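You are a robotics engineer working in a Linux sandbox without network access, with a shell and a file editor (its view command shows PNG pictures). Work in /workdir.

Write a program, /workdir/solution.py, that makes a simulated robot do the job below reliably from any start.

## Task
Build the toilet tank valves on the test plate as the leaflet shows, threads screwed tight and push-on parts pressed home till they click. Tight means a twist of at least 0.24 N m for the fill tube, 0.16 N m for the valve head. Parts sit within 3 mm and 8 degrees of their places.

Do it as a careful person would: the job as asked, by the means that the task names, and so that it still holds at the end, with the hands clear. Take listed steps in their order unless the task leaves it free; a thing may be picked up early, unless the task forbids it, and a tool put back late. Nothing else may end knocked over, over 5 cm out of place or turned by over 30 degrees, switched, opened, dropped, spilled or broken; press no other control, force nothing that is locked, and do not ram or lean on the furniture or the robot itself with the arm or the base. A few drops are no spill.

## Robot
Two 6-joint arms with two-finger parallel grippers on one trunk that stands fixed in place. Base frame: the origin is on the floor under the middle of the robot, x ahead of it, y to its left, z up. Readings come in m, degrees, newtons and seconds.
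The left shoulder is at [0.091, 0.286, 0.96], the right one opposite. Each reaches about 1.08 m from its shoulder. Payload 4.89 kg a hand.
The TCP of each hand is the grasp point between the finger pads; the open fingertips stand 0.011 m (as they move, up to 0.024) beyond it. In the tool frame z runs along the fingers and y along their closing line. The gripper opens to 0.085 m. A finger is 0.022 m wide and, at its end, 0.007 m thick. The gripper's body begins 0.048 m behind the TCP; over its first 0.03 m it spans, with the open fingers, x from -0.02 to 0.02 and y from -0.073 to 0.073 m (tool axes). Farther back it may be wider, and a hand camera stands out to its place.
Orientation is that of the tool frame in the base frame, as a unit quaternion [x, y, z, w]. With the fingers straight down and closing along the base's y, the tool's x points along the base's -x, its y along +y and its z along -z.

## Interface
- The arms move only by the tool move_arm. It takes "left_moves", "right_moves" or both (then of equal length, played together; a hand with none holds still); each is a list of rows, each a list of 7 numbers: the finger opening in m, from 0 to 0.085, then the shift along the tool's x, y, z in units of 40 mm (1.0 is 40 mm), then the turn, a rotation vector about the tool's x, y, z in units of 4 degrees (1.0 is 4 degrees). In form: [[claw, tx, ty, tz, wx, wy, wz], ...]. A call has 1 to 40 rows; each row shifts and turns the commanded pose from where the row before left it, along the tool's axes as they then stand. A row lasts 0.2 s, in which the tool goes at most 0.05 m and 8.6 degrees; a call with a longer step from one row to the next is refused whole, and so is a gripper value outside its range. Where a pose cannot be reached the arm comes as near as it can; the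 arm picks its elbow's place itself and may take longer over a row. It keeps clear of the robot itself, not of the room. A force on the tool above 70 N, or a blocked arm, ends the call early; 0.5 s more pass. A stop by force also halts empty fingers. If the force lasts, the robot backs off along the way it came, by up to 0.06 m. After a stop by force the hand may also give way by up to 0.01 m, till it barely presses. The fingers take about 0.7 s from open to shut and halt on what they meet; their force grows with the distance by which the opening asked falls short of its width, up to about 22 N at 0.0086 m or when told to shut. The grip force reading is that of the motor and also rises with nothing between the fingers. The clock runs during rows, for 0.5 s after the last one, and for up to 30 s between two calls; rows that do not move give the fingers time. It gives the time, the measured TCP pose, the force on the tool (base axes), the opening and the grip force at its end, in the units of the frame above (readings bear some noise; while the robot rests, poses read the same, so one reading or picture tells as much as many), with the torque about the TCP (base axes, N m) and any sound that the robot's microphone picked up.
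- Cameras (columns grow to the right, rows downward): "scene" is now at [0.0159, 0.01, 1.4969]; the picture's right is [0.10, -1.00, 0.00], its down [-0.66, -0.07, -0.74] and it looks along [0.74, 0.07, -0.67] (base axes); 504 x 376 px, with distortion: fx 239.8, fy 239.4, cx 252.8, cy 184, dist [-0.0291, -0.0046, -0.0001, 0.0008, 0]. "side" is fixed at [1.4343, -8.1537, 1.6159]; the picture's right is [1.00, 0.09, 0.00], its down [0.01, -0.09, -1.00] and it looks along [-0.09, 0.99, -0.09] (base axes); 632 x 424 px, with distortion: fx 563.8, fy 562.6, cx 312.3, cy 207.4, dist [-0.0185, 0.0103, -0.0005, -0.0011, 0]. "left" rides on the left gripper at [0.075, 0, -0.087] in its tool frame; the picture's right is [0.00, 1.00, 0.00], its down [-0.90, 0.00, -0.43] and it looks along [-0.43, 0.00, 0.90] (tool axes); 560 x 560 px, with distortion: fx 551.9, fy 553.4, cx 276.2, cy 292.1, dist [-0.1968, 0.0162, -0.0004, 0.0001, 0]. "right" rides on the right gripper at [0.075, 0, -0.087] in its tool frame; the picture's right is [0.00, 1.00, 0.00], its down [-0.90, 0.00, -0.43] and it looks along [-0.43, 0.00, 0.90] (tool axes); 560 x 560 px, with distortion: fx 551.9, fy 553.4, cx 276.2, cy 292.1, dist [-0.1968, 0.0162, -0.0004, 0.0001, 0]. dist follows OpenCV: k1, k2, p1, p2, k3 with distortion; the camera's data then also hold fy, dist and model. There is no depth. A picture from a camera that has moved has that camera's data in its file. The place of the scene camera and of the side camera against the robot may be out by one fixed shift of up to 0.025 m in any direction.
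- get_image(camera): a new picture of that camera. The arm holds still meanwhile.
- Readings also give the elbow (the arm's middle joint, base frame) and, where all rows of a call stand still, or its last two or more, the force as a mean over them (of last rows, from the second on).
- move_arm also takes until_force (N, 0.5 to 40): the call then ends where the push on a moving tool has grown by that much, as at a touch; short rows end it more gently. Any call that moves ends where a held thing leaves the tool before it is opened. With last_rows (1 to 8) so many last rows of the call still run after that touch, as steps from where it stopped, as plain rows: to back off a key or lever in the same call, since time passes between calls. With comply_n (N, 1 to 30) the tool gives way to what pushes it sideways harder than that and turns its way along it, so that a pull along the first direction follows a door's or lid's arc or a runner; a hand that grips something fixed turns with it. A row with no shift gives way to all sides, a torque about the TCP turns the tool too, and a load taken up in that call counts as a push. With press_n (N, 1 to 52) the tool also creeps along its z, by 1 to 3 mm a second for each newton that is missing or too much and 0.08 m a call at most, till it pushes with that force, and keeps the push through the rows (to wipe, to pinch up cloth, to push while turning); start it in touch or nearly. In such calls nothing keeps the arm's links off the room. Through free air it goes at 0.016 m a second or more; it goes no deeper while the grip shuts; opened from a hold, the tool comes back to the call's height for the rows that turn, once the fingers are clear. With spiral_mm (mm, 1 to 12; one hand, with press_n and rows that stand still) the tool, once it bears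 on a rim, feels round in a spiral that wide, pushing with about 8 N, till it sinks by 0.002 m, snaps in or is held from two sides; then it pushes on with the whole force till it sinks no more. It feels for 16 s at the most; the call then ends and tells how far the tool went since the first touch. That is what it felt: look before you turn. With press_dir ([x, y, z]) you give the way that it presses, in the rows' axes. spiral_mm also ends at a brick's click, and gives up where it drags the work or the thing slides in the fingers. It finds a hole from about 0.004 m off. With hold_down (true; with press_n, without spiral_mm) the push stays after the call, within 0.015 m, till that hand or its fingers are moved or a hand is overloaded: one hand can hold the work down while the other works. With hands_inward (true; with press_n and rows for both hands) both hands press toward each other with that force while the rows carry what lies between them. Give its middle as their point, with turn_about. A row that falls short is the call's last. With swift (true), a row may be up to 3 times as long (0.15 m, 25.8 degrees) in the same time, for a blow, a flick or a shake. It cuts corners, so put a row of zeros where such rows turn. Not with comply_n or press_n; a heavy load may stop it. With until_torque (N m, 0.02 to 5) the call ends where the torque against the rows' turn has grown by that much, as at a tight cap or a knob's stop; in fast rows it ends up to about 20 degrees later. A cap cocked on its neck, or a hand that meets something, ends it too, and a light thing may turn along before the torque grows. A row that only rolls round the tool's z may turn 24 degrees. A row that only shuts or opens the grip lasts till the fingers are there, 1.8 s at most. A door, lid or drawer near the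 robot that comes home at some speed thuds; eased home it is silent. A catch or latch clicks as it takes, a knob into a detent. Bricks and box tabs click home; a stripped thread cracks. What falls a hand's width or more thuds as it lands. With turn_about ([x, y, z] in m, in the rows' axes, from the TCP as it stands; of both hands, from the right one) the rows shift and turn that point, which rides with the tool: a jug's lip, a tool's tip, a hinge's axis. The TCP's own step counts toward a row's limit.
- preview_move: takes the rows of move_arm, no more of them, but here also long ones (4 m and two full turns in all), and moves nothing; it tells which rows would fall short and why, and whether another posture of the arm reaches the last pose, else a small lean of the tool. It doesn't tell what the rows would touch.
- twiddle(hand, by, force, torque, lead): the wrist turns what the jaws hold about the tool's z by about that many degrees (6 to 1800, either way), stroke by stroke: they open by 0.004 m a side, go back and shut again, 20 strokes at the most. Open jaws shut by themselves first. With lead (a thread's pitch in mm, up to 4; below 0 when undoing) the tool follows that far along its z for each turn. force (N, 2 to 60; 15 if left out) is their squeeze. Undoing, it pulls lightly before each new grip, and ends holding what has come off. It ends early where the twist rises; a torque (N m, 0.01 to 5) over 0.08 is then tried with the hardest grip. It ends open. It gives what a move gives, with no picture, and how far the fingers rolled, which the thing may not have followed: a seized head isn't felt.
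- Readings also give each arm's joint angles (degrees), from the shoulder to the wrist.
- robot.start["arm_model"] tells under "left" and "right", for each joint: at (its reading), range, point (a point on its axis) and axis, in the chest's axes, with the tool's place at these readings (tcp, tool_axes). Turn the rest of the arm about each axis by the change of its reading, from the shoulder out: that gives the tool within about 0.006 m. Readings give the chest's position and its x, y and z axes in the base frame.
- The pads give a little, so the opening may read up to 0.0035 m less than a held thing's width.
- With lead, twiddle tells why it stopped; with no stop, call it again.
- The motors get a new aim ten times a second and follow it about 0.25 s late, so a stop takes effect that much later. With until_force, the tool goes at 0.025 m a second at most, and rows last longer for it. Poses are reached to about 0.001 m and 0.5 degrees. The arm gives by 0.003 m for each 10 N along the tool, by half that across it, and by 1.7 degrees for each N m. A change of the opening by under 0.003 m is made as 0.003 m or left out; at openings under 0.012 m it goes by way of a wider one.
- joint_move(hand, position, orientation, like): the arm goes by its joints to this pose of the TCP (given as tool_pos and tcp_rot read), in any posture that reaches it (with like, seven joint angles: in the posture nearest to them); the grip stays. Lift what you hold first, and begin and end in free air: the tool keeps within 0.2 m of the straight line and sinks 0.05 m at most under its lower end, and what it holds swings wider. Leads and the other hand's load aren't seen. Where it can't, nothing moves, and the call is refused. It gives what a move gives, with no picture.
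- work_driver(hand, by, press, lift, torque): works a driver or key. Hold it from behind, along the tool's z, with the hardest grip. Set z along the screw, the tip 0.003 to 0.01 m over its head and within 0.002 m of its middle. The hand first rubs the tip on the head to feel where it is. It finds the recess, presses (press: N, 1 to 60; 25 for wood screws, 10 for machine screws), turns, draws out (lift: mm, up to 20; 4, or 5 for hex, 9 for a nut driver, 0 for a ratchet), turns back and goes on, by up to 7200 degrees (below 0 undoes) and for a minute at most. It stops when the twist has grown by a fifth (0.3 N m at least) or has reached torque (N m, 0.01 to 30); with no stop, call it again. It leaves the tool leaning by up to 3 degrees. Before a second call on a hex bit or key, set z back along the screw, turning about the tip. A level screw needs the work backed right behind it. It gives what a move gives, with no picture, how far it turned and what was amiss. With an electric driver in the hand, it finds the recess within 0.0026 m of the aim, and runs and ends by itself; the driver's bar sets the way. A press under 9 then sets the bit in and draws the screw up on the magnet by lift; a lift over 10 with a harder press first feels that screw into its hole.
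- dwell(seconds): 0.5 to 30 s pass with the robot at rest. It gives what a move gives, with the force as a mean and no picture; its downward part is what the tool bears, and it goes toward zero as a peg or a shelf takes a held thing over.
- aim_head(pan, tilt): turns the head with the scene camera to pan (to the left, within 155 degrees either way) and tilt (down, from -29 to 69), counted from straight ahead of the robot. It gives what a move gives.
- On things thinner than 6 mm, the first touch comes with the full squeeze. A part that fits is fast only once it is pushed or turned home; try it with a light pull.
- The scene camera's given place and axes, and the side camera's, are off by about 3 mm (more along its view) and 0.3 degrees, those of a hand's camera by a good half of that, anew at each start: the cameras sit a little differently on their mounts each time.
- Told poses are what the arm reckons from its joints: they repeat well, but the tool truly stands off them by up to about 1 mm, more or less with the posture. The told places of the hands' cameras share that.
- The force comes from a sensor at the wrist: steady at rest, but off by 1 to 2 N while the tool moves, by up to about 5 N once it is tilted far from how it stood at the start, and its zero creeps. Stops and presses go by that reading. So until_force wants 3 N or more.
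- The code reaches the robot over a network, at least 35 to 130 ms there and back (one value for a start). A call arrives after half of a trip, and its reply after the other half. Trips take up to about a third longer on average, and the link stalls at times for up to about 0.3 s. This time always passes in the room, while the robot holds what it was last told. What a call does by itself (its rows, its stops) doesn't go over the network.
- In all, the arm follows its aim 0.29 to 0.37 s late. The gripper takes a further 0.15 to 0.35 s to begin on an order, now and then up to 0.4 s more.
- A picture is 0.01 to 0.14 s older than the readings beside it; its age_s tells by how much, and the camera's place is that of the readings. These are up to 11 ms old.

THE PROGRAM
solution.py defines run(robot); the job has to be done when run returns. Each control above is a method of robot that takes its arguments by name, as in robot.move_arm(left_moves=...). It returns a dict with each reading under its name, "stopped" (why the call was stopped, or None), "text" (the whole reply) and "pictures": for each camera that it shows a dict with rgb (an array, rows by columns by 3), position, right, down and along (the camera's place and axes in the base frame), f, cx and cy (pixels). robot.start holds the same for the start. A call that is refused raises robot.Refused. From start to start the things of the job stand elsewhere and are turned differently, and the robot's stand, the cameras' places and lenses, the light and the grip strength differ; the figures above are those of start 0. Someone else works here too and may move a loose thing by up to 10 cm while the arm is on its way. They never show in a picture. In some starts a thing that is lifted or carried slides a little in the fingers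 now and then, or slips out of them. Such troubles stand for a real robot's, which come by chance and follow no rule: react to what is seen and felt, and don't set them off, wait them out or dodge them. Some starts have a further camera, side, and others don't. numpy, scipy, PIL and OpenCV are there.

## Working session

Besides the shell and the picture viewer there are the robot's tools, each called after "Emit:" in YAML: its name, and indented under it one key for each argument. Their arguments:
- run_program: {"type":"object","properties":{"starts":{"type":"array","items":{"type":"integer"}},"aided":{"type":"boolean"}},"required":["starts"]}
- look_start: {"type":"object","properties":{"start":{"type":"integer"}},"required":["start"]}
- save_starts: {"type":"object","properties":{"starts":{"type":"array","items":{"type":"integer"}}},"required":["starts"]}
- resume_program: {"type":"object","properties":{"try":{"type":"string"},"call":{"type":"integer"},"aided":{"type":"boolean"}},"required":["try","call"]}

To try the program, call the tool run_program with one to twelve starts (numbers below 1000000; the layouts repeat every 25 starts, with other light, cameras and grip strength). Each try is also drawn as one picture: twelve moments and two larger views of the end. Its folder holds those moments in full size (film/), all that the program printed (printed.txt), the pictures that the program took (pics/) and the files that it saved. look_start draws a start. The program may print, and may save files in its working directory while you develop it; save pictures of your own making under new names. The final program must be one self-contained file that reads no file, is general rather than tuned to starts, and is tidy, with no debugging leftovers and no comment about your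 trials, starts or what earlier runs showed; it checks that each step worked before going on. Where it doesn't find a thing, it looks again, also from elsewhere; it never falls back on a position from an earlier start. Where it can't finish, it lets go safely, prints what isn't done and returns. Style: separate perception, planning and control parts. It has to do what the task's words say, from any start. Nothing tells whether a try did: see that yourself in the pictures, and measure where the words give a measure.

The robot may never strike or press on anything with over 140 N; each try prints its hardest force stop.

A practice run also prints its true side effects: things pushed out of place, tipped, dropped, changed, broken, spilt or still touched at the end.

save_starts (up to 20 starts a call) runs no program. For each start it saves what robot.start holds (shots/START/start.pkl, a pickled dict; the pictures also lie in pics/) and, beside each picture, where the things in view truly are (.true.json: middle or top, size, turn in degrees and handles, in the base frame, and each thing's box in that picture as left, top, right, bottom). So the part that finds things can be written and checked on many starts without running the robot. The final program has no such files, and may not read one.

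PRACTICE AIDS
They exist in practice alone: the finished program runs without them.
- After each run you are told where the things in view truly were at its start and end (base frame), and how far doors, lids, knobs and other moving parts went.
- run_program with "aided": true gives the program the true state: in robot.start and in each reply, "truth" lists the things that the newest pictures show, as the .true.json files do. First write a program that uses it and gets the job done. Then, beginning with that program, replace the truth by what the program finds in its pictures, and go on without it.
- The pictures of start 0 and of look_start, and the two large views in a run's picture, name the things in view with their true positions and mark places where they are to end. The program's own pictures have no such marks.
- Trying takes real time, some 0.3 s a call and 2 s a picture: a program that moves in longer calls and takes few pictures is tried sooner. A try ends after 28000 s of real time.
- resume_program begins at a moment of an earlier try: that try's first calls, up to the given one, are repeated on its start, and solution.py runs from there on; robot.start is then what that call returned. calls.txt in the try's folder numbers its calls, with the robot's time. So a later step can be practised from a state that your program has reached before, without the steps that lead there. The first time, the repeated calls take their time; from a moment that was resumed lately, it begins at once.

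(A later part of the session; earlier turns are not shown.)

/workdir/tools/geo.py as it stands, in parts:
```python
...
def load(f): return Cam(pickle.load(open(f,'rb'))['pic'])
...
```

```bash
cd /workdir; cat src/30_planning.py
```

```text
# ======================================================================================
# Planning
# ======================================================================================

PAD_HALF = 0.011            # half the width of a finger
CAMERA_AT = np.array([0.075, 0.0, -0.087])
CAMERA_PITCH = 25.5         # the hand camera looks this much towards the fingers
WIDEST = 0.085
ROW_SHIFT, ROW_TURN = 0.036, 7.5
TIGHT_GAP = 0.0035          # least room around the hand at a grasp
TRAVEL_GAP = 0.022          # room to keep while it travels


def fingertip(opening):
    """How far the fingertips stand beyond the TCP; they swing on an arc as they open."""
    return np.sqrt(0.057 ** 2 - (opening / 2 - 0.0055) ** 2) - 0.0326


def tool_axes(heading, tilt):
    """Fingers down, closing across the heading, tilted towards it; the camera trails behind."""
    heading, tilt = np.broadcast_arrays(np.asarray(heading, float), np.radians(tilt))
    z = level(heading) * np.sin(tilt)[..., None] - UP * np.cos(tilt)[..., None]
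    y = level(heading + 90)
    return np.stack([np.cross(y, z), y, z], -1)


class Kinematics:
    """One arm in closed form, elbow up. The left arm is worked out as a mirrored right one."""
    LEAST_BEND = 11.0
    WRIST_RANGE = 171.0

    def __init__(self, start, side):
        model = start["arm_model"][side]
        joints, axes = np.array(model["point"]), np.array(model["axis"])
        self.mirror = np.diag([1.0, -1.0 if side == "left" else 1.0, 1.0])
        self.base = self.mirror @ (joints[0] + start["chest position"])

        def apart(a, b, axis):
            return float(np.linalg.norm(np.cross(b - a, axis)))

        self.upper = apart(joints[1], joints[3], axes[1])
        self.fore = apart(joints[3], joints[4], axes[1])
        self.offset = abs((joints[5] - joints[0]) @ axes[1])
        self.wrist = abs((joints[6] - joints[5]) @ axes[5])
        self.hand = abs((model["tcp"] - joints[5]) @ axes[6])
        self.span = np.sqrt(self.upper ** 2 + self.fore ** 2
                            + 2 * self.upper * self.fore * np.cos(np.radians(self.LEAST_BEND)))

    @property
    def shoulder(self):
        return self.mirror @ self.base

    def _wrist(self, origin, axes):
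        axes = self.mirror @ axes @ self.mirror
        centre = origin @ self.mirror - self.base - self.hand * axes[..., 2]
        distance = np.maximum(np.hypot(centre[..., 0], centre[..., 1]), self.offset)
        swing = heading_of(centre) - np.degrees(np.arcsin(self.offset / distance))
        link = unit(np.cross(axes[..., 2], level(swing + 90)))
        root = centre - self.wrist * link
        return axes, swing, link, (root * level(swing)).sum(-1), root[..., 2]

    def joints(self, origin, axes):
        """Swing, shoulder, elbow, wrist pitch, wrist yaw and roll for tool poses, and which are usable."""
        axes, swing, link, out, up = self._wrist(origin, axes)
        cosine = (out ** 2 + up ** 2 - self.upper ** 2 - self.fore ** 2) / (2 * self.upper * self.fore)
        elbow = np.arccos(np.clip(cosine, -1, 1))
        shoulder = np.arctan2(out, up) - np.arctan2(self.fore * np.sin(elbow),
                                                    self.upper + self.fore * np.cos(elbow))
        pitch = np.arctan2(-link[..., 2], (link * level(swing)).sum(-1))
        yaw = np.arccos(np.clip(-(axes[..., 2] * level(swing + 90)).sum(-1), -1, 1))
        roll = np.arctan2((axes[..., 1] * link).sum(-1), -(axes[..., 0] * link).sum(-1))
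        q = np.concatenate([swing[..., None], np.degrees(np.stack([shoulder, elbow, pitch, yaw, roll], -1))], -1)
        usable = ((q[..., 2] > self.LEAST_BEND - 0.5) & (q[..., 2] < 140) & (abs(q[..., 3]) < 88)
                  & (abs(q[..., 4] - 90) < 62) & (abs(q[..., 5]) < self.WRIST_RANGE))
        return q, usable

    def _chain(self, q):
        out, across = level(q[..., 0]), level(q[..., 0] + 90)
        shoulder, elbow, pitch = (np.radians(q[..., i, None]) for i in (1, 2, 3))
        bend = self.base + self.upper * (out * np.sin(shoulder) + UP * np.cos(shoulder))
        end = bend + self.fore * (out * np.sin(shoulder + elbow) + UP * np.cos(shoulder + elbow))
        return bend, end, across, out * np.cos(pitch) - UP * np.sin(pitch)

    def tool(self, q):
        """The tool's origins and axes for joint angles."""
        _, end, across, link = self._chain(q)
        yaw, roll = np.radians(q[..., 4, None]), np.radians(q[..., 5, None])
        z = np.cross(across, link) * np.sin(yaw) - across * np.cos(yaw)
        x = np.cross(link, z) * np.sin(roll) - link * np.cos(roll)
        origin = end + self.offset * across + self.wrist * link + self.hand * z
        return origin @ self.mirror, self.mirror @ np.stack([x, np.cross(z, x), z], -1) @ self.mirror

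    def spheres(self, q):
        """Centres and radii of spheres that cover the forearm and the wrist."""
        bend, end, across, link = self._chain(q)
        centres = [bend + (end - bend) * share for share in np.linspace(0, 1, 9)]
        centres += [end + across * by for by in (-0.02, 0.045, 0.09)]
        centres += [end + across * self.offset + link * by for by in (-0.02, 0.02, 0.06)]
        return np.stack(centres, -2) @ self.mirror, np.array([0.064] + [0.046] * (len(centres) - 1))

    def within_reach(self, tool):
        """The tool pose, drawn in towards the shoulder as far as it has to be."""
        for _ in range(3):
            _, swing, _, out, up = self._wrist(tool.origin, tool.axes)
            excess = out - np.sqrt(max((self.span - 0.001) ** 2 - up ** 2, 0.01))
            if excess <= 0:
                break
            tool = tool.shifted(-excess * level(swing) @ self.mirror)
        return tool


def hand_spheres(opening):
    """Rows of x, y, z, radius (tool frame) for the finger ends, and for the rest of the hand."""
    inner, end = opening / 2, fingertip(opening)
    knee = -0.072 - 0.014 * (opening / WIDEST) ** 2
    fingers, body = [], [(0.080, 0, -0.0955, 0.021), (0.055, 0, -0.110, 0.009)]
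    for y in (-1, 1):
        fingers += [(x, y * (inner + 0.0035), end - 0.004, 0.004) for x in (-0.0075, 0, 0.0075)]
        for x in (-1, 1):
            fingers += [(x * 0.005, y * (inner + 0.0068), end - back, 0.0068) for back in (0.012, 0.023, 0.034)]
            body += [(x * 0.005, y * (inner + out), end - 0.046, 0.0095) for out in (0.010, 0.023)]
            body += [(x * 0.011, y * (inner + 0.021) / 2, (end - 0.121) / 2, 0.007),
                     (x * 0.010, y * 0.010, -0.058, 0.011), (-0.043, y * 0.008, -0.0985 + x * 0.009, 0.015)]
        body += [(0, y * ((1 - share) * (inner + 0.025) + share * 0.063),
                  (1 - share) * (end - 0.048) + share * knee, 0.009) for share in (0.33, 0.67, 1)]
        body.append((0, y * 0.022, -0.080, 0.021))
    body += [(*(0.028 * level(heading)[:2]), -0.107, 0.011) for heading in np.arange(0.0, 360, 40)]
    body += [(0, 0, -back, 0.041) for back in (0.135, 0.16, 0.185, 0.21, 0.24, 0.27)]
    return np.array(fingers), np.array(body)


def part_spheres(part, pose):
    """Rows of x, y, z, radius that outline a part."""
    ring = level(np.arange(0.0, 360, 45)) @ turn_between(UP, pose.axis).T
    points = [pose.at(height) + radius * ring for radius, low, high in part.shape
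              for height in np.linspace(low, high, 2 + int((high - low) / 0.025))]
    return np.pad(np.concatenate(points), ((0, 0), (0, 1)), constant_values=0.002)


def prism(centre, top, radius=0.0, half=(0.0, 0.0), along=(1.0, 0.0)):
    """An obstacle that stands on the floor: a rectangle, widened by a radius, up to a height."""
    return (centre[0], centre[1], along[0], along[1], half[0], half[1], radius, top)


def shape_prisms(shape, pose):
    if abs(pose.axis[2]) > 0.9:
        return [prism(pose.at(high), max(pose.at(low)[2], pose.at(high)[2]), radius) for radius, low, high in shape]
    return [prism(pose.at((low + high) / 2), max(pose.at(low)[2], pose.at(high)[2]) + radius,
                  half=((high - low) / 2, radius), along=unit(pose.axis[:2])) for radius, low, high in shape]


def obstacles(world):
    """All that a hand may hit, as lists of prisms by name."""
    def box(frame, at, half):
        centre = frame.outer(at)
        return prism(centre, centre[2], half=half, along=frame.axes[:2, 0])

    found = {"bench": [box(world.plate, [np.mean(BENCH_X), 0, -PLATE_HEIGHT], (np.ptp(BENCH_X) / 2, 1.5))],
             "wall": [box(world.plate, [0, WALL_Y + 0.5, 1.0], (2.0, 0.5))],
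             "plate": [box(world.plate, [0, 0, 0], PLATE_HALF),
                       box(world.plate, [0, 0, 0.005 - PLATE_HEIGHT], FLANGE_HALF)]}
    for name, shape in STATION_SHAPE.items():
        found[name] = shape_prisms(shape, world.station(name))
    if world.rack is not None:
        found["rack"] = [box(world.rack, [0, 0, RACK_HEIGHT], RACK_HALF)]
        for y in PEG_Y:
            found["rack"] += shape_prisms(PEG_SHAPE, Pose(world.rack.outer([0, y, 0])))
    if world.leaflet is not None:
        slope = LEAFLET_SIZE[1] * np.array([np.sin(np.radians(LEAFLET_LEAN)), 0, np.cos(np.radians(LEAFLET_LEAN))])
        found["leaflet"] = [box(world.leaflet, [share * slope[0] + 0.1, 0, (share + 0.2) * slope[2]],
                                (0.1, LEAFLET_SIZE[0] / 2)) for share in np.arange(0, 0.9, 0.2)]
    for part, pose in world.poses.items():
        found[part.name] = shape_prisms(part.shape, pose)
    return found


def prism_table(named, without=()):
    return np.array([row for name, rows in named.items() if name not in without for row in rows])


def gaps(centres, radii, table):
    """The least distance between each set of spheres (last but one axis) and the prisms."""
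    least = np.full(centres.shape[:-1], np.inf)
    for x, y, cos, sin, half_x, half_y, radius, top in table:
        dx, dy = centres[..., 0] - x, centres[..., 1] - y
        beside = np.hypot(np.maximum(abs(dx * cos + dy * sin) - half_x, 0),
                          np.maximum(abs(dy * cos - dx * sin) - half_y, 0)) - radius
        least = np.minimum(least, np.hypot(np.maximum(beside, 0), np.maximum(centres[..., 2] - top, 0)))
    return (least - radii).min(-1)


@dataclass(frozen=True)
class Grasp:
    """The point of a part's axis at this height lies at x across the pads, depth from their end."""
    tilt: float
    height: float
    across: float
    depth: float
    cost: float

    def hold(self, part):
        """The part's pose in the tool's frame."""
        axis = UP @ tool_axes(0, self.tilt)
        return Pose(np.array([self.across, 0, fingertip(part.width) - self.depth]) - self.height * axis, axis)


def grasps(part, sunk=0.0, lying=False):
    """Ways to take a part by its sides whose lowest `sunk` must stay free."""
    if part.band[0] > 0.02:
        tilts = np.arange(-110, 111, 10) if lying else (0, 5, -5, *range(10, 61, 10), *range(-10, -61, -10), 45, -45)
        return [Grasp(tilt, height, 0.0, 0.006 if lying else 0.012, abs(tilt) / 60 + (height == part.band[0]) * 0.1)
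                for tilt in tilts for height in part.band]
    found = []
    for tilt in (0, 4, -4, 8, -8, 13, -13, 20, -20, 27, -27, -35, -42, -50):
        across = 0.006 * np.clip(tilt / 20, -1, 1)
        height = max(sunk + 0.0015 + (PAD_HALF - abs(across)) * np.sin(np.radians(abs(tilt))), part.band[0])
        if part.band[1] - height > 0.0034:
            found.append(Grasp(tilt, height, across, 0.0, abs(tilt) / 30))
    return found


def open_width(part):
    return min(part.width + 0.016, WIDEST)


def tool_for(hold, pose, near):
    """The tool pose that puts a held part at a pose, with its axes as close to `near` as can be."""
    axes = turn_between(near @ hold.axis, pose.axis) @ near
    return Frame(pose.base - axes @ hold.base, axes)


@dataclass
class Transfer:
    """One carry: which hand takes the part how, where it goes, and the tool's axes at both ends."""
    side: str
    grasp: Grasp
    take_axes: np.ndarray
    put_axes: np.ndarray
    goal: Pose
    final: bool
    cost: float


class Planner:
    """Chooses grasps, viewpoints and paths that the arms reach and that touch nothing."""
    HEADINGS = np.arange(0.0, 360, 6)

    def __init__(self, start):
        self.arms = {side: Kinematics(start, side) for side in SIDES}
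        self.world = None

    def room(self, side, origins, axes, opening, beside=(), load=None):
        """Joint angles of tool poses and the room around the arm; negative where it can't go.

        The finger ends may come close to the obstacles named in `beside`.
        """
        arm = self.arms[side]
        q, usable = arm.joints(origins, axes)
        room = np.where(usable, 1.0, -1.0)
        if self.world is not None and usable.any():
            named = obstacles(self.world)
            fingers, body = hand_spheres(opening)
            if load is not None:
                fingers = np.concatenate([fingers, load])

            def placed(spheres):
                return origins[usable][:, None] + spheres[:, :3] @ axes[usable].swapaxes(-1, -2)

            room[usable] = np.minimum.reduce([gaps(placed(fingers), fingers[:, 3], prism_table(named, beside)),
                                              gaps(placed(body), body[:, 3], prism_table(named)),
                                              gaps(*arm.spheres(q[usable]), prism_table(named))])
        return q, room

    def supports(self, part):
        """What the fingers come close to when they fit a part."""
        return ("plate", part.station, part.name,
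                *(other.name for other in self.world.fitted if other.station == part.station))

    def handlings(self, side, part, pose, holds, rise, beside):
        """For each hold, the least cost of having the part at a pose and `rise` above, and the tool's axes."""
        arm = self.arms[side]
        spin = turn_between(UP, pose.axis) @ rotation(np.radians(self.HEADINGS)[:, None] * UP)
        axes = np.array([spin @ turn_between(tool_axes(0, 0) @ hold.axis, UP) @ tool_axes(0, 0) for hold in holds])
        origins = pose.base - np.einsum("ghij,gj->ghi", axes, np.array([hold.base for hold in holds]))
        opening = open_width(part)
        q, room = self.room(side, origins, axes, opening, ("bench", *beside))
        q_high, usable = arm.joints(origins + rise * UP, axes)
        corners = np.array([(x, y * (opening / 2 + 0.007), fingertip(part.width))
                            for x in (-PAD_HALF, PAD_HALF) for y in (-1, 1)])
        usable &= origins[..., 2] + (axes[..., 2, :] @ corners.T).min(-1) > self.world.bench_z + 0.001
        cost = (3 * np.clip(1 - room / 0.016, 0, 1) ** 2 + 0.8 * np.clip(1 - q_high[..., 2] / 28, 0, 1)
                + 0.15 * abs(q[..., 5]) / 180 + np.clip((abs(q[..., 5]) - 155) / 30, 0, 1))
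        if not pose.upright:
            cost += 6 * abs(axes[..., 2, 1])
        cost[~usable | (room < TIGHT_GAP)] = np.inf
        best = cost.argmin(1)
        return cost.min(1), axes[np.arange(len(holds)), best]

    def takes(self, side, part, pose, holds):
        return self.handlings(side, part, pose, holds, 0.025, (part.name,))

    def fits(self, side, part, holds):
        return self.handlings(side, part, self.world.place_of(part), holds, part.entry - part.home + 0.008,
                              self.supports(part))

    def _cheapest(self, options, takes, puts, goal, final):
        best = None
        for side in SIDES:
            cost = takes[side][0] + puts[side][0] + [grasp.cost for grasp in options]
            i = int(cost.argmin())
            if best is None or cost[i] < best.cost:
                best = Transfer(side, options[i], takes[side][1][i], puts[side][1][i], goal, final, cost[i])
        return best

    def transfer(self, part):
        """The next carry of a part: to its place if one grasp does that well, else to a handier spot."""
        pose = self.world.poses[part]
        options = grasps(part, part.sunk, not pose.upright)
        holds = [grasp.hold(part) for grasp in options]
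        fits = {side: self.fits(side, part, holds) for side in SIDES}

        def direct(start):
            takes = {side: self.takes(side, part, start, holds) for side in SIDES}
            return self._cheapest(options, takes, fits, self.world.place_of(part), True)

        best = direct(pose)
        if best.cost > 2.5:
            loose = grasps(part, 0.0, not pose.upright)
            loose_holds = [grasp.hold(part) for grasp in loose]
            takes = {side: self.takes(side, part, pose, loose_holds) for side in SIDES}
            for spot in self.free_spots(part, pose):
                puts = {side: self.takes(side, part, spot, loose_holds) for side in SIDES}
                relay = self._cheapest(loose, takes, puts, spot, False)
                relay.cost = 0.5 * relay.cost + 1.5 + direct(spot).cost
                if relay.cost < best.cost:
                    best = relay
        if not np.isfinite(best.cost):
            raise Trouble("no hand has room to take it")
        return best

    def free_spots(self, part, pose, count=8):
        """Roomy places on the bench, in easy reach, where a part can be put down as it stands or lies."""
        world = self.world
        x, y = np.meshgrid(np.arange(BENCH_X[0] + 0.07, 0.0, 0.02), np.arange(-0.40, 0.50, 0.02))
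        spots = world.plate.outer(np.stack([x.ravel(), y.ravel(), np.full(x.size, -PLATE_HEIGHT)], -1))
        table = prism_table(obstacles(world), ("bench", part.name))
        far = np.sort([np.linalg.norm((spots - arm.shoulder)[:, :2], axis=1) for arm in self.arms.values()], 0)
        awkward = np.maximum(far[0] - 0.8, 0) + 0.3 * np.maximum(far[1] - 0.85, 0)
        if pose.upright:
            choices = [Pose(spot) for spot in spots]
        else:
            droop = np.radians(2) if part is FILL_TUBE else 0.0
            lines = [level(heading) * np.cos(droop) - UP * np.sin(droop) for heading in np.arange(0.0, 360, 45)]
            choices = [Pose(spot + UP * part.radius - level(heading_of(line)) * part.height / 2, line)
                       for line in lines for spot in spots]
            awkward = np.tile(awkward, len(lines))
        points = np.array([[choice.at(height) for height in np.linspace(0, part.height, 5)] for choice in choices])
        points[..., 2] = world.bench_z
        room = np.minimum(gaps(points, part.radius, table), world.plate.inner(points)[..., 0].min(1) - BENCH_X[0])
        score = np.where(room > 0.02, np.minimum(room, 0.06) - 0.3 * awkward, -np.inf)
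        taken = []
        for i in np.argsort(-score)[:np.isfinite(score).sum()]:
            if all(np.linalg.norm(choices[i].base - other.base) > 0.07 for other in taken):
                taken.append(choices[i])
            if len(taken) == (count if pose.upright else 2 * count):
                break
        return taken

    def _climb(self, side, tool, height):
        steps = int(np.ceil(max(height - tool.origin[2], 0) / 0.02))
        return [tool] + [self.arms[side].within_reach(tool.shifted(UP * (height - tool.origin[2]) * i / steps))
                         for i in range(1, steps + 1)]

    def _swing(self, side, start, goal):
        arm = self.arms[side]
        first, last = (arm.joints(tool.origin, tool.axes)[0] for tool in (start, goal))
        count = 2
        while True:
            origins, axes = arm.tool(np.linspace(first, last, count))
            turns = Rotation.from_matrix(axes[:-1].swapaxes(1, 2) @ axes[1:]).magnitude()
            excess = max(np.linalg.norm(np.diff(origins, axis=0), axis=1).max() / ROW_SHIFT,
                         np.degrees(turns.max()) / ROW_TURN)
            if excess <= 1:
                return [start] + [Frame(*pose) for pose in zip(origins[1:-1], axes[1:-1])] + [goal]
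            count = max(count + 1, int(count * excess * 0.8))

    def path(self, side, start, goal, opening, load=None):
        """Tool poses from start to goal: up, across by the joints, and down, as low as there is room."""
        def room(tools):
            origins, axes = np.array([tool.origin for tool in tools]), np.array([tool.axes for tool in tools])
            return self.room(side, origins, axes, opening, load=load)[1]

        ends = room([start, goal])
        best, best_shortfall = None, np.inf
        low = min(start.origin[2], goal.origin[2])
        for height in (low, *np.arange(low + 0.04, 1.30, 0.04)):
            up, down = self._climb(side, start, height), self._climb(side, goal, height)
            across = self._swing(side, up[-1], down[-1])
            shortfall = max(TRAVEL_GAP - room(across[1:] if ends[0] < -0.5 else across).min(),
                            *(5 * (min(TIGHT_GAP, end - 0.001) - room(leg).min()) for leg, end in zip((up, down), ends)))
            if shortfall < best_shortfall:
                best, best_shortfall = up[1:] + across[1:] + down[-2::-1], shortfall
            if shortfall <= 0:
                break
        if best_shortfall > TRAVEL_GAP - TIGHT_GAP:
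            raise Trouble("no free way for the %s hand" % side)
        return best

    def resting(self, side):
        """Where a hand waits, high and out of the other's way."""
        arm = self.arms[side]
        swing = 2.0 if side == "left" else -15.0
        return Frame(*arm.tool(np.array([swing, -14.0, 102.0, 0.0, 90.0, 0.0])))

    def screwing(self, part, pose):
        """The hand and the most upright tool pose that reach a part on its thread from above."""
        grip = pose.at(part.band[1] - 0.005 if part.band[0] > 0.02 else part.band[0] + 0.002)
        for lean in np.arange(0.0, 12.1, 0.5):
            for side in sorted(SIDES, key=lambda side: np.linalg.norm(grip - self.arms[side].shoulder)):
                arm = self.arms[side]
                axes = tool_axes(heading_of(grip - arm.shoulder), lean)
                tool = Frame(grip - axes[:, 2] * fingertip(part.width), axes)
                if arm.joints(tool.origin + 0.003 * UP, axes)[1]:
                    return side, tool
        raise Trouble("no hand reaches it from above")
```

```bash
cd /workdir; cat src/40_control.py tools/dev.py tools/aided1.py
```

```text
# ======================================================================================
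# Control
# ======================================================================================

class Hand:
    """One hand: keeps its commanded pose and turns tool poses into rows."""

    def __init__(self, robot, side, planner):
        self.robot, self.side, self.planner = robot, side, planner
        self.reading = robot.start
        self.tool = self.measured
        self.opening = WIDEST
        self.part = self.hold = None        # what it holds, and that part's pose in the tool's frame

    @property
    def measured(self):
        return Frame(np.array(self.reading[self.side + "_tool_pos"], float),
                     Rotation.from_quat(self.reading[self.side + "_tcp_rot"]).as_matrix())

    @property
    def width(self):
        return self.reading[self.side + "_width"]

    @property
    def force(self):
        return np.array(self.reading[self.side + "_ft_force"], float)

    @property
    def clicked(self):
        return "click" in self.reading["text"]

    def _take(self, reply, aim=None):
        """Notes a reply. The aim stays the commanded pose unless the robot has set another."""
        self.reading = reply
        self.tool = self.measured
        if aim is not None and not reply["stopped"] and np.linalg.norm(aim.origin - self.tool.origin) < 0.002:
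            self.tool = aim
        return reply["stopped"]

    def follow(self, tools, wait=0, **options):
        """Goes through tool poses, a row each, then waits some rows. Tells why it was stopped, if it was."""
        tools = list(tools) + [tools[-1] if tools else self.tool] * wait
        while tools:
            rows, before = [], self.tool
            for tool in tools[:40]:
                turn = Rotation.from_matrix(before.axes.T @ tool.axes).as_rotvec(degrees=True)
                rows.append([float(v) for v in (self.opening, *before.inner(tool.origin) / 0.04, *turn / 4)])
                before = tool
            reply = self.robot.move_arm(**{self.side + "_moves": rows}, **options)
            stopped = self._take(reply, None if "press_n" in options else before)
            if stopped:
                return stopped
            tools = tools[40:]
        return None

    def line(self, goal, step=0.02, **options):
        start = self.tool
        turn = Rotation.from_matrix(start.axes.T @ goal.axes).as_rotvec()
        rows = int(np.ceil(max(np.linalg.norm(goal.origin - start.origin) / step,
                               np.degrees(np.linalg.norm(turn)) / 5, 1)))
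        return self.follow([Frame(start.origin + share * (goal.origin - start.origin),
                                  start.axes @ rotation(share * turn))
                            for share in np.arange(1, rows + 1) / rows], **options)

    def travel(self, goal):
        """Goes to a tool pose by a free way."""
        load = None if self.part is None else part_spheres(self.part, self.hold)
        opening = max(self.width, self.opening)
        stopped = self.follow(self.planner.path(self.side, self.tool, goal, opening, load), wait=1)
        if stopped:
            raise Trouble("the %s hand was stopped: %s" % (self.side, stopped))

    def rise(self, by):
        goal = self.planner.arms[self.side].within_reach(self.tool.shifted(by * UP))
        return self.line(goal, 0.012)

    def grip(self, opening):
        self.opening = opening
        self.follow([], wait=1)

    def press(self, force, rows=6, **options):
        """Pushes straight down with a force."""
        direction = [float(v) for v in -UP @ self.tool.axes]
        return self.follow([], wait=rows, press_n=force, press_dir=direction, **options)

    def twiddle(self, by, torque, lead):
        stopped = self._take(self.robot.twiddle(hand=self.side, by=by, force=20, torque=torque, lead=lead))
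        self.opening = min(self.width, WIDEST)
        return stopped

    def picture(self):
        return self.robot.get_image(camera=self.side)["pictures"][self.side]


import pickle as _pk, time as _time
class Spy:
    """logs calls, keeps the truth"""
    def __init__(s,robot,quiet=False):
        s._r=robot; s.start=robot.start; s.Refused=robot.Refused; s.truth={}; s.last=robot.start; s.n=0; s.quiet=quiet; s.tag=''
        s._tr(robot.start)
    def _tr(s,r):
        s.now={t['name']:t for t in r.get('truth',[])}; s.truth.update(s.now)
    def __getattr__(s,name):
        def call(**kw):
            s.n+=1
            r=getattr(s._r,name)(**kw)
            if name=='get_image':
                s._tr(r)
                p=dict(r['pictures'][kw['camera']]); rgb=p.pop('rgb')
                cv2.imwrite('v%03d.png'%s.n,rgb[...,::-1])
                _pk.dump({'pic':p,'side':kw['camera'],'read':{k:v for k,v in s.last.items() if k not in('pictures','truth','text')},'truth':s.now,'tag':s.tag},open('v%03d.pkl'%s.n,'wb'))
                return r
            if 'time' not in r: return r
            s.last=r
            side=kw.get('hand') or ('left' if 'left_moves' in kw else 'right')
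            extra=[l for l in r['text'].split('\n') if not l.startswith(('time','left_','right_','chest','head pan','left joints','right joints','stopped')) and l!=r['stopped']]
            opts={k:v for k,v in kw.items() if not k.endswith('_moves') and k not in('hand','press_dir')}
            if not s.quiet or opts or r['stopped'] or extra:
                print('  #%d %.0fs'%(s.n,r['time']),side[0],len(kw.get(side+'_moves',[])),opts or '',r[side+'_tool_pos'],'F',r[side+'_ft_force'],'Tz',r[side+'_torque'][2],'w',r[side+'_width'],r[side+'_gripper_force'],(r['stopped'] or '')[:120],extra or '')
            return r
        return call
def true_pose(t,part):
    c=np.array(t['centre'],float); tl=np.radians(t['tilt']); ax=level(float(t['yaw']))*np.sin(tl)+UP*np.cos(tl)
    if t['tilt']<1: c[2]=t['foot_top_z'][0]+part.height/2
    return Pose(c-ax*part.height/2,ax)
def true_world(T):
    p=np.array(T['guide post']['centre']); o=np.array(T['overflow tube']['centre'])
    hd=T['guide post']['yaw']+90; rack=fixture([p[0],p[1],0.74],hd)
    w=World(fixture(rack.outer([-0.05,-0.32,0.026]),hd),rack)
    w.leaflet=fixture(w.plate.outer([0.24,-0.1,-0.026]),hd)
    for part in LEAFLET_ORDER: w.poses[part]=true_pose(T[part.name],part)
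    return w
def run(robot):
    robot=Spy(robot); P=Planner(robot.start); H={s:Hand(robot,s,P) for s in SIDES}
    robot.get_image(camera='scene')
    H['right'].travel(Frame(np.array([0.65,-0.15,1.1]),tool_axes(0,0))); H['right'].picture()
    w=P.world=true_world(robot.truth); w.leaflet=None
    def tell(h,part,tag):
        robot.tag=tag+' '+part.name; h.picture(); t=robot.now.get(part.name)
        if t:
            p=true_pose(t,part); rel=h.measured.relate(p)
            print('   TRUTH',tag,part.name,'base',np.round(w.plate.inner(p.base)-[0,STATION_Y[part.station],0],4),'tilt',t['tilt'],'yaw',t['yaw'],'slip',None if h.hold is None else (np.round(rel.base-h.hold.base,4),round(angle_between(rel.axis,h.hold.axis),1)))
    for part in LEAFLET_ORDER:
      for k in range(3):
        tr=P.transfer(part); h=H[tr.side]; o=H['left' if tr.side=='right' else 'right']
        print('==',part.name,tr.side,tr.grasp,tr.final)
        if np.linalg.norm(o.tool.origin-P.resting(o.side).origin)>0.01: o.travel(P.resting(o.side))
        hold=tr.grasp.hold(part); a=tool_for(hold,w.poses[part],tr.take_axes)
        h.opening=open_width(part); h.travel(P.arms[h.side].within_reach(a.shifted(UP*0.08))); tell(h,part,'hover')
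        h.line(a.shifted(0.025*UP)); h.line(a,0.005,until_force=8); h.grip(part.width-0.005 if part.soft else 0.0)
        h.part,h.hold=part,hold; del w.poses[part]; h.rise(0.03); tell(h,part,'lifted')
        b=tool_for(hold,tr.goal,tr.put_axes)
        if not tr.final:
            h.travel(b.shifted(0.02*UP)); h.line(b.shifted(-0.004*UP),0.003,until_force=4); h.grip(open_width(part)); h.part=h.hold=None; w.poses[part]=tr.goal; h.rise(0.06); tell(h,part,'relayed'); 
            w.poses[part]=true_pose(robot.truth[part.name],part); continue
        h.travel(b.shifted((part.entry-part.home+0.008)*UP)); tell(h,part,'over')
        h.line(b.shifted(-0.01*UP),0.004,until_force=4); print('   height',w.plate.inner(h.measured.carry(hold).base)[2]); tell(h,part,'touch')
        if part.push:
            for f in (8,14,20,28):
                h.press(f); print('   height',w.plate.inner(h.measured.carry(hold).base)[2])
                if h.clicked: break
            tell(h,part,'pressed')
        h.grip(open_width(part)); h.part=h.hold=None; w.poses[part]=tr.goal; w.fitted.append(part)
        h.rise(0.05); tell(h,part,'released')
        if part.twist:
            w.poses[part]=tr.goal.raised(0.006); sd,tool=P.screwing(part,w.poses[part]); g=H[sd]
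            if g is not h: h.travel(P.resting(h.side))
            g.opening=open_width(part); g.travel(tool); print(g.reading[sd+'_joint angles'])
            for i in range(4):
                if g.twiddle(720,part.twist,2): break
            g.rise(0.05); tell(g,part,'screwed'); w.poses[part]=tr.goal
        break
    for h in H.values(): h.travel(P.resting(h.side))
    robot.get_image(camera='scene')
```

```bash
cd /workdir; cut -c1-300 runs/011_start0/printed.txt | sed -n '150,260p'; ls runs/011_start0 | head -30; ls runs; cat tools/geo.py tools/fl.py tools/mont.py tools/plantest.py
```

```text
   TRUTH touch guide post base [0.    0.    0.007] tilt 0 yaw -96.0 slip (array([-0.0002,  0.    ,  0.0002]), 0.1)
  #131 423s l 6 {'press_n': 8} [0.8655, -0.0849, 0.8796] F [-0.8, 0.2, 8.5] Tz 0.01 w 0.0144 21.3  
   height 0.006980632028167455
  #132 425s l 6 {'press_n': 14} [0.8656, -0.0852, 0.8795] F [-0.8, 0.6, 13.1] Tz 0.0 w 0.0144 21.7  
   height 0.006889856491477664
  #133 426s l 6 {'press_n': 20} [0.8656, -0.0844, 0.8788] F [-3.1, 2.0, 19.3] Tz -0.01 w 0.0144 21.5  ['heard: snap']
   height 0.006209760446472035
  #134 428s l 6 {'press_n': 28} [0.8657, -0.0845, 0.8725] F [-0.1, 2.6, 25.4] Tz -0.02 w 0.0144 21.8  
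   height -5.553631356536304e-05
   TRUTH pressed guide post base [0.    0.    0.006] tilt 0 yaw -96.0 slip (array([-0.0007, -0.0001, -0.0062]), 0.9)
  #136 431s l 1  [0.8657, -0.0844, 0.8724] F [0.1, 0.1, 1.6] Tz -0.02 w 0.03 0.0  
  #137 433s l 5  [0.8659, -0.0845, 0.9069] F [0.0, 0.3, 0.0] Tz -0.04 w 0.03 0.0  
   TRUTH released guide post base [0.    0.    0.006] tilt 0 yaw -96.0 slip None
== flush canister right Grasp(tilt=5, height=0.07, across=0.0, depth=0.012, cost=0.08333333333333333) True
  #139 440s l 29  [0.445, 0.2728, 1.1438] F [-0.1, 0.3, 0.5] Tz -0.01 w 0.03 0.1  
  #140 445s r 20  [0.6934, -0.0711, 0.8978] F [0.0, -0.5, 0.4] Tz 0.01 w 0.0713 0.1  
   TRUTH hover flush canister base [-0.176  0.014 -0.026] tilt 0 yaw -165.0 slip None
  #142 446s r 3  [0.6937, -0.0707, 0.8435] F [-0.3, -0.2, 0.6] Tz 0.01 w 0.0713 0.1  
  #143 448s r 6 {'until_force': 8} [0.6934, -0.0707, 0.8181] F [-0.3, -0.3, 1.1] Tz 0.01 w 0.0713 0.0  
  #144 450s r 1  [0.6934, -0.0707, 0.8182] F [-0.2, -0.1, 1.2] Tz 0.01 w 0.0552 21.8  
  #145 452s r 3  [0.6931, -0.0708, 0.8474] F [0.1, -0.5, 0.2] Tz 0.01 w 0.0552 21.7  
   TRUTH lifted flush canister base [-0.176  0.014  0.003] tilt 0 yaw -164.0 slip (array([-0.    , -0.0007,  0.0005]), 0.1)
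  #147 456s r 19  [0.8691, -0.0856, 0.9826] F [-0.4, -0.5, 0.4] Tz 0.02 w 0.0552 21.7  
   TRUTH over flush canister base [-0.001  0.     0.139] tilt 0 yaw -170.0 slip (array([ 0.0006,  0.0005, -0.0004]), 0.1)
  #149 464s r 34 {'until_force': 4} [0.8701, -0.0851, 0.8606] F [-0.1, -0.6, 1.6] Tz 0.02 w 0.0552 21.5 stopped in row 34 (right hand): the force on the tool changed by as much as was asked; the commanded pose now lies on th 
   height 0.01664713550219732
   TRUTH touch flush canister base [0.    0.    0.016] tilt 0 yaw -170.0 slip (array([ 0.0008, -0.0001,  0.0006]), 0.2)
  #151 466s r 1  [0.8701, -0.0851, 0.8605] F [-0.2, -0.3, 0.9] Tz 0.01 w 0.0715 0.0  
  #152 467s r 5  [0.8702, -0.0852, 0.9112] F [-0.3, -0.5, 0.5] Tz 0.0 w 0.0715 0.1  
   TRUTH released flush canister base [0.    0.    0.016] tilt 0 yaw -170.0 slip None
== stop knob right Grasp(tilt=0, height=np.float64(0.0015), across=np.float64(0.0), depth=0.0, cost=0.0) True
  #154 470s r 10  [0.772, -0.0546, 0.8455] F [0.0, -0.3, 0.5] Tz 0.01 w 0.0444 0.1  
   TRUTH hover stop knob base [-0.098  0.03  -0.026] tilt 0 yaw 127.0 slip None
  #156 472s r 3  [0.7723, -0.0547, 0.7906] F [-0.2, -0.1, 0.6] Tz 0.01 w 0.0444 0.0  
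  #157 474s r 6 {'until_force': 8} [0.7723, -0.0546, 0.7654] F [-0.4, -0.4, 0.8] Tz 0.0 w 0.0444 0.1  
  #158 476s r 1  [0.7723, -0.0546, 0.7649] F [-0.4, -0.5, 0.8] Tz 0.01 w 0.028 21.6  
  #159 477s r 3  [0.7722, -0.0546, 0.7951] F [0.0, -0.4, 0.3] Tz -0.01 w 0.028 21.8  
   TRUTH lifted stop knob base [-0.098  0.03   0.004] tilt 0 yaw 127.0 slip (array([ 0.0004, -0.0003, -0.0002]), 0.2)
  #161 481s r 16  [0.8704, -0.0848, 0.9304] F [-0.2, -0.5, 0.6] Tz 0.0 w 0.028 21.5  
   TRUTH over stop knob base [0.   0.   0.14] tilt 0 yaw 121.0 slip (array([ 0.0003, -0.0001, -0.0009]), 0.3)
  #163 484s r 8 {'until_force': 4} [0.8704, -0.0849, 0.9115] F [-0.3, -0.1, 0.9] Tz 0.0 w 0.028 21.8 stopped in row 7 (right hand): the force on the tool changed by as much as was asked; the commanded pose now lies on the 
   height 0.12023758746546731
   TRUTH touch stop knob base [0.    0.    0.121] tilt 0 yaw 121.0 slip (array([ 0.0003,  0.    , -0.0008]), 0.3)
  #165 486s r 6 {'press_n': 8} [0.8706, -0.0848, 0.9113] F [-1.2, -0.3, 7.3] Tz 0.0 w 0.028 22.3  
   height 0.12003743601790517
  #166 488s r 6 {'press_n': 14} [0.8706, -0.0847, 0.9112] F [-0.6, -0.4, 14.5] Tz 0.0 w 0.028 22.0  
   height 0.11993783987605333
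  #167 490s r 6 {'press_n': 20} [0.8707, -0.0848, 0.9083] F [-1.4, -1.1, 17.1] Tz 0.0 w 0.028 21.9  ['heard: snap']
   height 0.11703783987605332
  #168 492s r 6 {'press_n': 28} [0.8707, -0.0849, 0.8946] F [-0.2, -0.7, 17.8] Tz -0.01 w 0.0276 21.6  
   height 0.10333814276542752
   TRUTH pressed stop knob base [0.    0.    0.119] tilt 0 yaw 121.0 slip (array([ 0.0008,  0.0001, -0.0157]), 0.5)
  #170 494s r 1  [0.8707, -0.0849, 0.8946] F [0.2, -0.2, 0.5] Tz 0.0 w 0.0444 0.0  
  #171 496s r 5  [0.8703, -0.0847, 0.9342] F [-0.2, -0.4, 0.6] Tz 0.0 w 0.0444 0.0  
   TRUTH released stop knob base [0.    0.    0.119] tilt 0 yaw 121.0 slip None
== overflow tube left Grasp(tilt=30, height=0.105, across=0.0, depth=0.012, cost=0.5) True
  #173 502s r 26  [0.4702, -0.3908, 1.144] F [-0.5, -0.4, 0.9] Tz 0.0 w 0.0444 0.0  
  #174 508s l 23  [0.9148, 0.1797, 0.9442] F [-0.3, 0.4, 1.3] Tz -0.07 w 0.0433 0.1  
   TRUTH hover overflow tube base [ 0.05   0.35  -0.018] tilt 0 yaw -90.0 slip None
  #176 509s l 3  [0.9159, 0.1798, 0.8898] F [0.5, -0.1, 1.3] Tz -0.03 w 0.0433 0.1  
  #177 511s l 6 {'until_force': 8} [0.9136, 0.1806, 0.8628] F [-0.1, 0.2, 1.0] Tz -0.03 w 0.0433 0.1  
  #178 513s l 1  [0.9135, 0.1808, 0.8628] F [0.0, 0.3, 1.9] Tz -0.03 w 0.0272 21.4  
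  #179 514s l 3  [0.9133, 0.1806, 0.8927] F [-0.5, -0.3, 0.4] Tz -0.04 w 0.0272 21.8  
   TRUTH lifted overflow tube base [0.05  0.35  0.012] tilt 0 yaw -90.0 slip (array([-0.0006,  0.0006, -0.0003]), 0.3)
  #181 523s l 36  [0.8656, -0.1656, 0.9117] F [-0.4, -0.8, 1.2] Tz 0.04 w 0.0272 21.6  
   TRUTH over overflow tube base [0.    0.    0.031] tilt 0 yaw -126.0 slip (array([-0.0007,  0.0001, -0.0002]), 0.3)
  #183 525s l 9 {'until_force': 4} [0.8656, -0.1665, 0.8881] F [0.4, -0.3, 2.1] Tz -0.01 w 0.0272 21.6 stopped in row 9 (left hand): the force on the tool changed by as much as was asked; the commanded pose now lies on the  
   height 0.006839350541425704
   TRUTH touch overflow tube base [ 0.    -0.001  0.007] tilt 0 yaw -126.0 slip (array([-0.0006,  0.    ,  0.0002]), 0.3)
  #185 527s l 6 {'press_n': 8} [0.8652, -0.1662, 0.888] F [-0.2, 0.2, 7.3] Tz -0.02 w 0.0272 21.6  
   height 0.006777791662456956
  #186 529s l 6 {'press_n': 14} [0.8651, -0.1661, 0.8879] F [-0.6, 0.3, 13.2] Tz -0.01 w 0.0272 21.5  
   height 0.006697741039689675
  #187 531s l 6 {'press_n': 20} [0.8653, -0.1655, 0.8868] F [-3.1, 3.1, 18.7] Tz 0.04 w 0.0272 22.0  ['heard: snap']
   height 0.005629388415510417
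  #188 533s l 6 {'press_n': 28} [0.8661, -0.166, 0.8762] F [-1.7, 0.4, 18.2] Tz 0.06 w 0.0272 22.0  
   height -0.004951846455116593
   TRUTH pressed overflow tube base [0.    0.    0.006] tilt 0 yaw -128.0 slip (array([-0.0039, -0.0001, -0.0104]), 0.8)
  #190 535s l 1  [0.866, -0.1661, 0.8754] F [0.1, -0.6, 1.5] Tz 0.0 w 0.0433 0.0  
  #191 537s l 5  [0.866, -0.166, 0.9145] F [-0.4, -0.5, 0.8] Tz -0.01 w 0.0433 0.1  
   TRUTH released overflow tube base [0.    0.    0.006] tilt 0 yaw -128.0 slip None
  #193 544s l 31  [0.4449, 0.2714, 1.1455] F [-0.4, 0.0, 0.0] Tz -0.02 w 0.0433 0.2  
  #194 545s r 2  [0.47, -0.3908, 1.1443] F [-0.5, -0.2, 0.9] Tz -0.01 w 0.0444 0.1  
calls.txt
film
film.png
pics
printed.txt
solution.py
v001.pkl
v001.png
v003.pkl
v003.png
v006.pkl
v006.png
v011.pkl
v011.png
v013.pkl
v013.png
v015.pkl
v015.png
v018.pkl
v018.png
v020.pkl
v020.png
v025.pkl
v025.png
v027.pkl
v027.png
v029.pkl
v029.png
v032.pkl
v032.png
003_start0
004_start0
005_start0
006_start6
007_start6
008_start6
009_start6
010_start6
011_start0
import numpy as np, cv2, pickle
class Cam:
    def __init__(s,p):
        s.p=np.array(p['position'],float); s.R=np.array([p['right'],p['down'],p['along']],float)
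        u,_,vt=np.linalg.svd(s.R); s.R=u@vt
        s.f=np.array([p['f'],p.get('fy',p['f'])]); s.c=np.array([p['cx'],p['cy']]); s.d=np.array(p.get('dist',np.zeros(5))); s.rgb=p['rgb']
    def proj(s,P):
        q=(np.asarray(P,float)-s.p)@s.R.T; x=q[...,0]/q[...,2]; y=q[...,1]/q[...,2]; r2=x*x+y*y
        k1,k2,p1,p2,k3=s.d; g=1+r2*(k1+r2*(k2+r2*k3))
        return np.stack([x*g+2*p1*x*y+p2*(r2+2*x*x),y*g+p1*(r2+2*y*y)+2*p2*x*y],-1)*s.f+s.c
    def ray(s,uv):
        K=np.array([[s.f[0],0,s.c[0]],[0,s.f[1],s.c[1]],[0,0,1]])
        n=cv2.undistortPointsIter(np.array(uv,float).reshape(-1,1,2),K,s.d,None,None,(3,30,1e-9)).reshape(-1,2)
        d=np.c_[n,np.ones(len(n))]@s.R; return d/np.linalg.norm(d,axis=1)[:,None]
    def plane(s,o,u,v,w,h,res):
        a,b=np.meshgrid((np.arange(w)-w/2)*res,(np.arange(h)-h/2)*res)
        uv=s.proj(np.array(o)+a[...,None]*np.array(u)+b[...,None]*np.array(v)).astype(np.float32)
        return cv2.remap(s.rgb,uv[...,0],uv[...,1],cv2.INTER_CUBIC)
def load(f): return Cam(pickle.load(open(f,'rb'))['pic'])
def grid(im,res,step=0.01,gamma=0.6):
    im=((im/255.)**gamma*255).astype(np.uint8)[...,::-1].copy(); h,w=im.shape[:2]; o=im.copy()
    for k in range(-60,61):
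        x=int(round(w/2+k*step/res)); y=int(round(h/2+k*step/res))
        c=(0,0,255) if k==0 else (0,255,255)
        cv2.line(o,(x,0),(x,h),c,1); cv2.line(o,(0,y),(w,y),c,1)
    return cv2.addWeighted(im,0.75,o,0.25,0)
import cv2,sys,glob,os
sys.path.insert(0,'tools')
from mont import mont
cols=int(sys.argv[1]); sc=float(sys.argv[2]); fs=sys.argv[3:]
mont([cv2.resize(cv2.imread(f)[::-1,::-1],None,fx=sc,fy=sc,interpolation=cv2.INTER_AREA if sc<1 else cv2.INTER_CUBIC) for f in fs],cols,os.environ.get('O','tmp/m.png'),[os.path.basename(f) for f in fs])
import sys, cv2, numpy as np
def mont(ims, cols, path, labels=None):
    h=max(i.shape[0] for i in ims); w=max(i.shape[1] for i in ims)
    rows=(len(ims)+cols-1)//cols
    out=np.zeros((rows*h,cols*w,3),np.uint8)
    for k,i in enumerate(ims):
        if i.ndim==2: i=cv2.cvtColor(i,cv2.COLOR_GRAY2BGR)
        out[k//cols*h:k//cols*h+i.shape[0],k%cols*w:k%cols*w+i.shape[1]]=i
        if labels: cv2.putText(out,str(labels[k]),(k%cols*w+3,k//cols*h+14),0,0.5,(0,255,255),1)
    cv2.imwrite(path,out)
if __name__=='__main__':
    out,cols,scale=sys.argv[1],int(sys.argv[2]),float(sys.argv[3])
    ims=[cv2.resize(cv2.imread(p),None,fx=scale,fy=scale,interpolation=cv2.INTER_AREA if scale<1 else cv2.INTER_CUBIC) for p in sys.argv[4:]]
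    mont(ims,cols,out,['/'.join(p.split('/')[-3:]) for p in sys.argv[4:]])
import sys,glob,json,pickle,time
src=''.join(open(f).read() for f in ['src/00_head.py','src/10_things.py','src/30_planning.py','tools/dev.py'])
exec(src)
for s in map(int,sys.argv[1:]):
    T={}
    for f in glob.glob(f'shots/{s}/pics/*.true.json'):
        for t in json.load(open(f))['things']: T[t['name']]=t
    st=pickle.load(open(f'shots/{s}/start.pkl','rb'))
    P=Planner(st); w=P.world=true_world(T); w.leaflet=None; out=[]; t0=time.time()
    for part in LEAFLET_ORDER:
        txt=part.name.split()[-1][:4]+':'
        try:
            for k in range(3):
                tr=P.transfer(part); txt+='%s%d(%.1f)'%(tr.side[0].upper(),tr.grasp.tilt,tr.cost)+('' if tr.final else '>')
                h=tr.grasp.hold(part); a=tool_for(h,w.poses[part],tr.take_axes); b=tool_for(h,tr.goal,tr.put_axes)
                P.path(tr.side,P.resting(tr.side),a,open_width(part)) if 0 else None
                del w.poses[part]
                rise=part.entry-part.home+0.008 if tr.final else 0.02
                P.path(tr.side,a.shifted(0.025*UP),b.shifted(rise*UP),part.width,part_spheres(part,h))
                w.poses[part]=tr.goal
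                if tr.final: break
            if part.twist:
                sd,tool=P.screwing(part,w.poses[part].raised(0.006)); txt+='[%s%.1f]'%(sd[0],angle_between(tool.axes[:,2],-UP))
        except Trouble as e: txt+=' !!'+str(e)
        w.poses[part]=w.place_of(part); w.fitted.append(part); out.append(txt)
    print(s,' '.join(out),'%.0fs'%(time.time()-t0))
```

```bash
cd /workdir; python tools/fl.py 5 0.6 $(for s in $(seq 0 24); do echo shots/$s/pics/*_right.png; done); ls shots/0/pics; python -c "
import json;d=json.load(open('shots/0/pics/000_right.true.json'));print(d.keys());print(json.dumps(d['things'][0]));print([t['name'] for t in d['things']])"
```

```text
000_left.json
000_left.png
000_left.true.json
000_right.json
000_right.png
000_right.true.json
000_scene.json
000_scene.png
000_scene.true.json
000_side.json
000_side.png
000_side.true.json
dict_keys(['time_s', 'things'])
{"name": "shank gasket", "centre": [0.69, -0.226, 0.745], "size": [0.041, 0.041, 0.01], "yaw": -102.0, "tilt": 0, "foot_top_z": [0.74, 0.75], "box": [156, 317, 210, 367]}
['shank gasket', 'float cup', 'valve seal', 'flush seal', 'flush canister', 'fill tube', 'valve head', 'valve cap', 'guide post', 'stop knob', 'overflow tube']
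```

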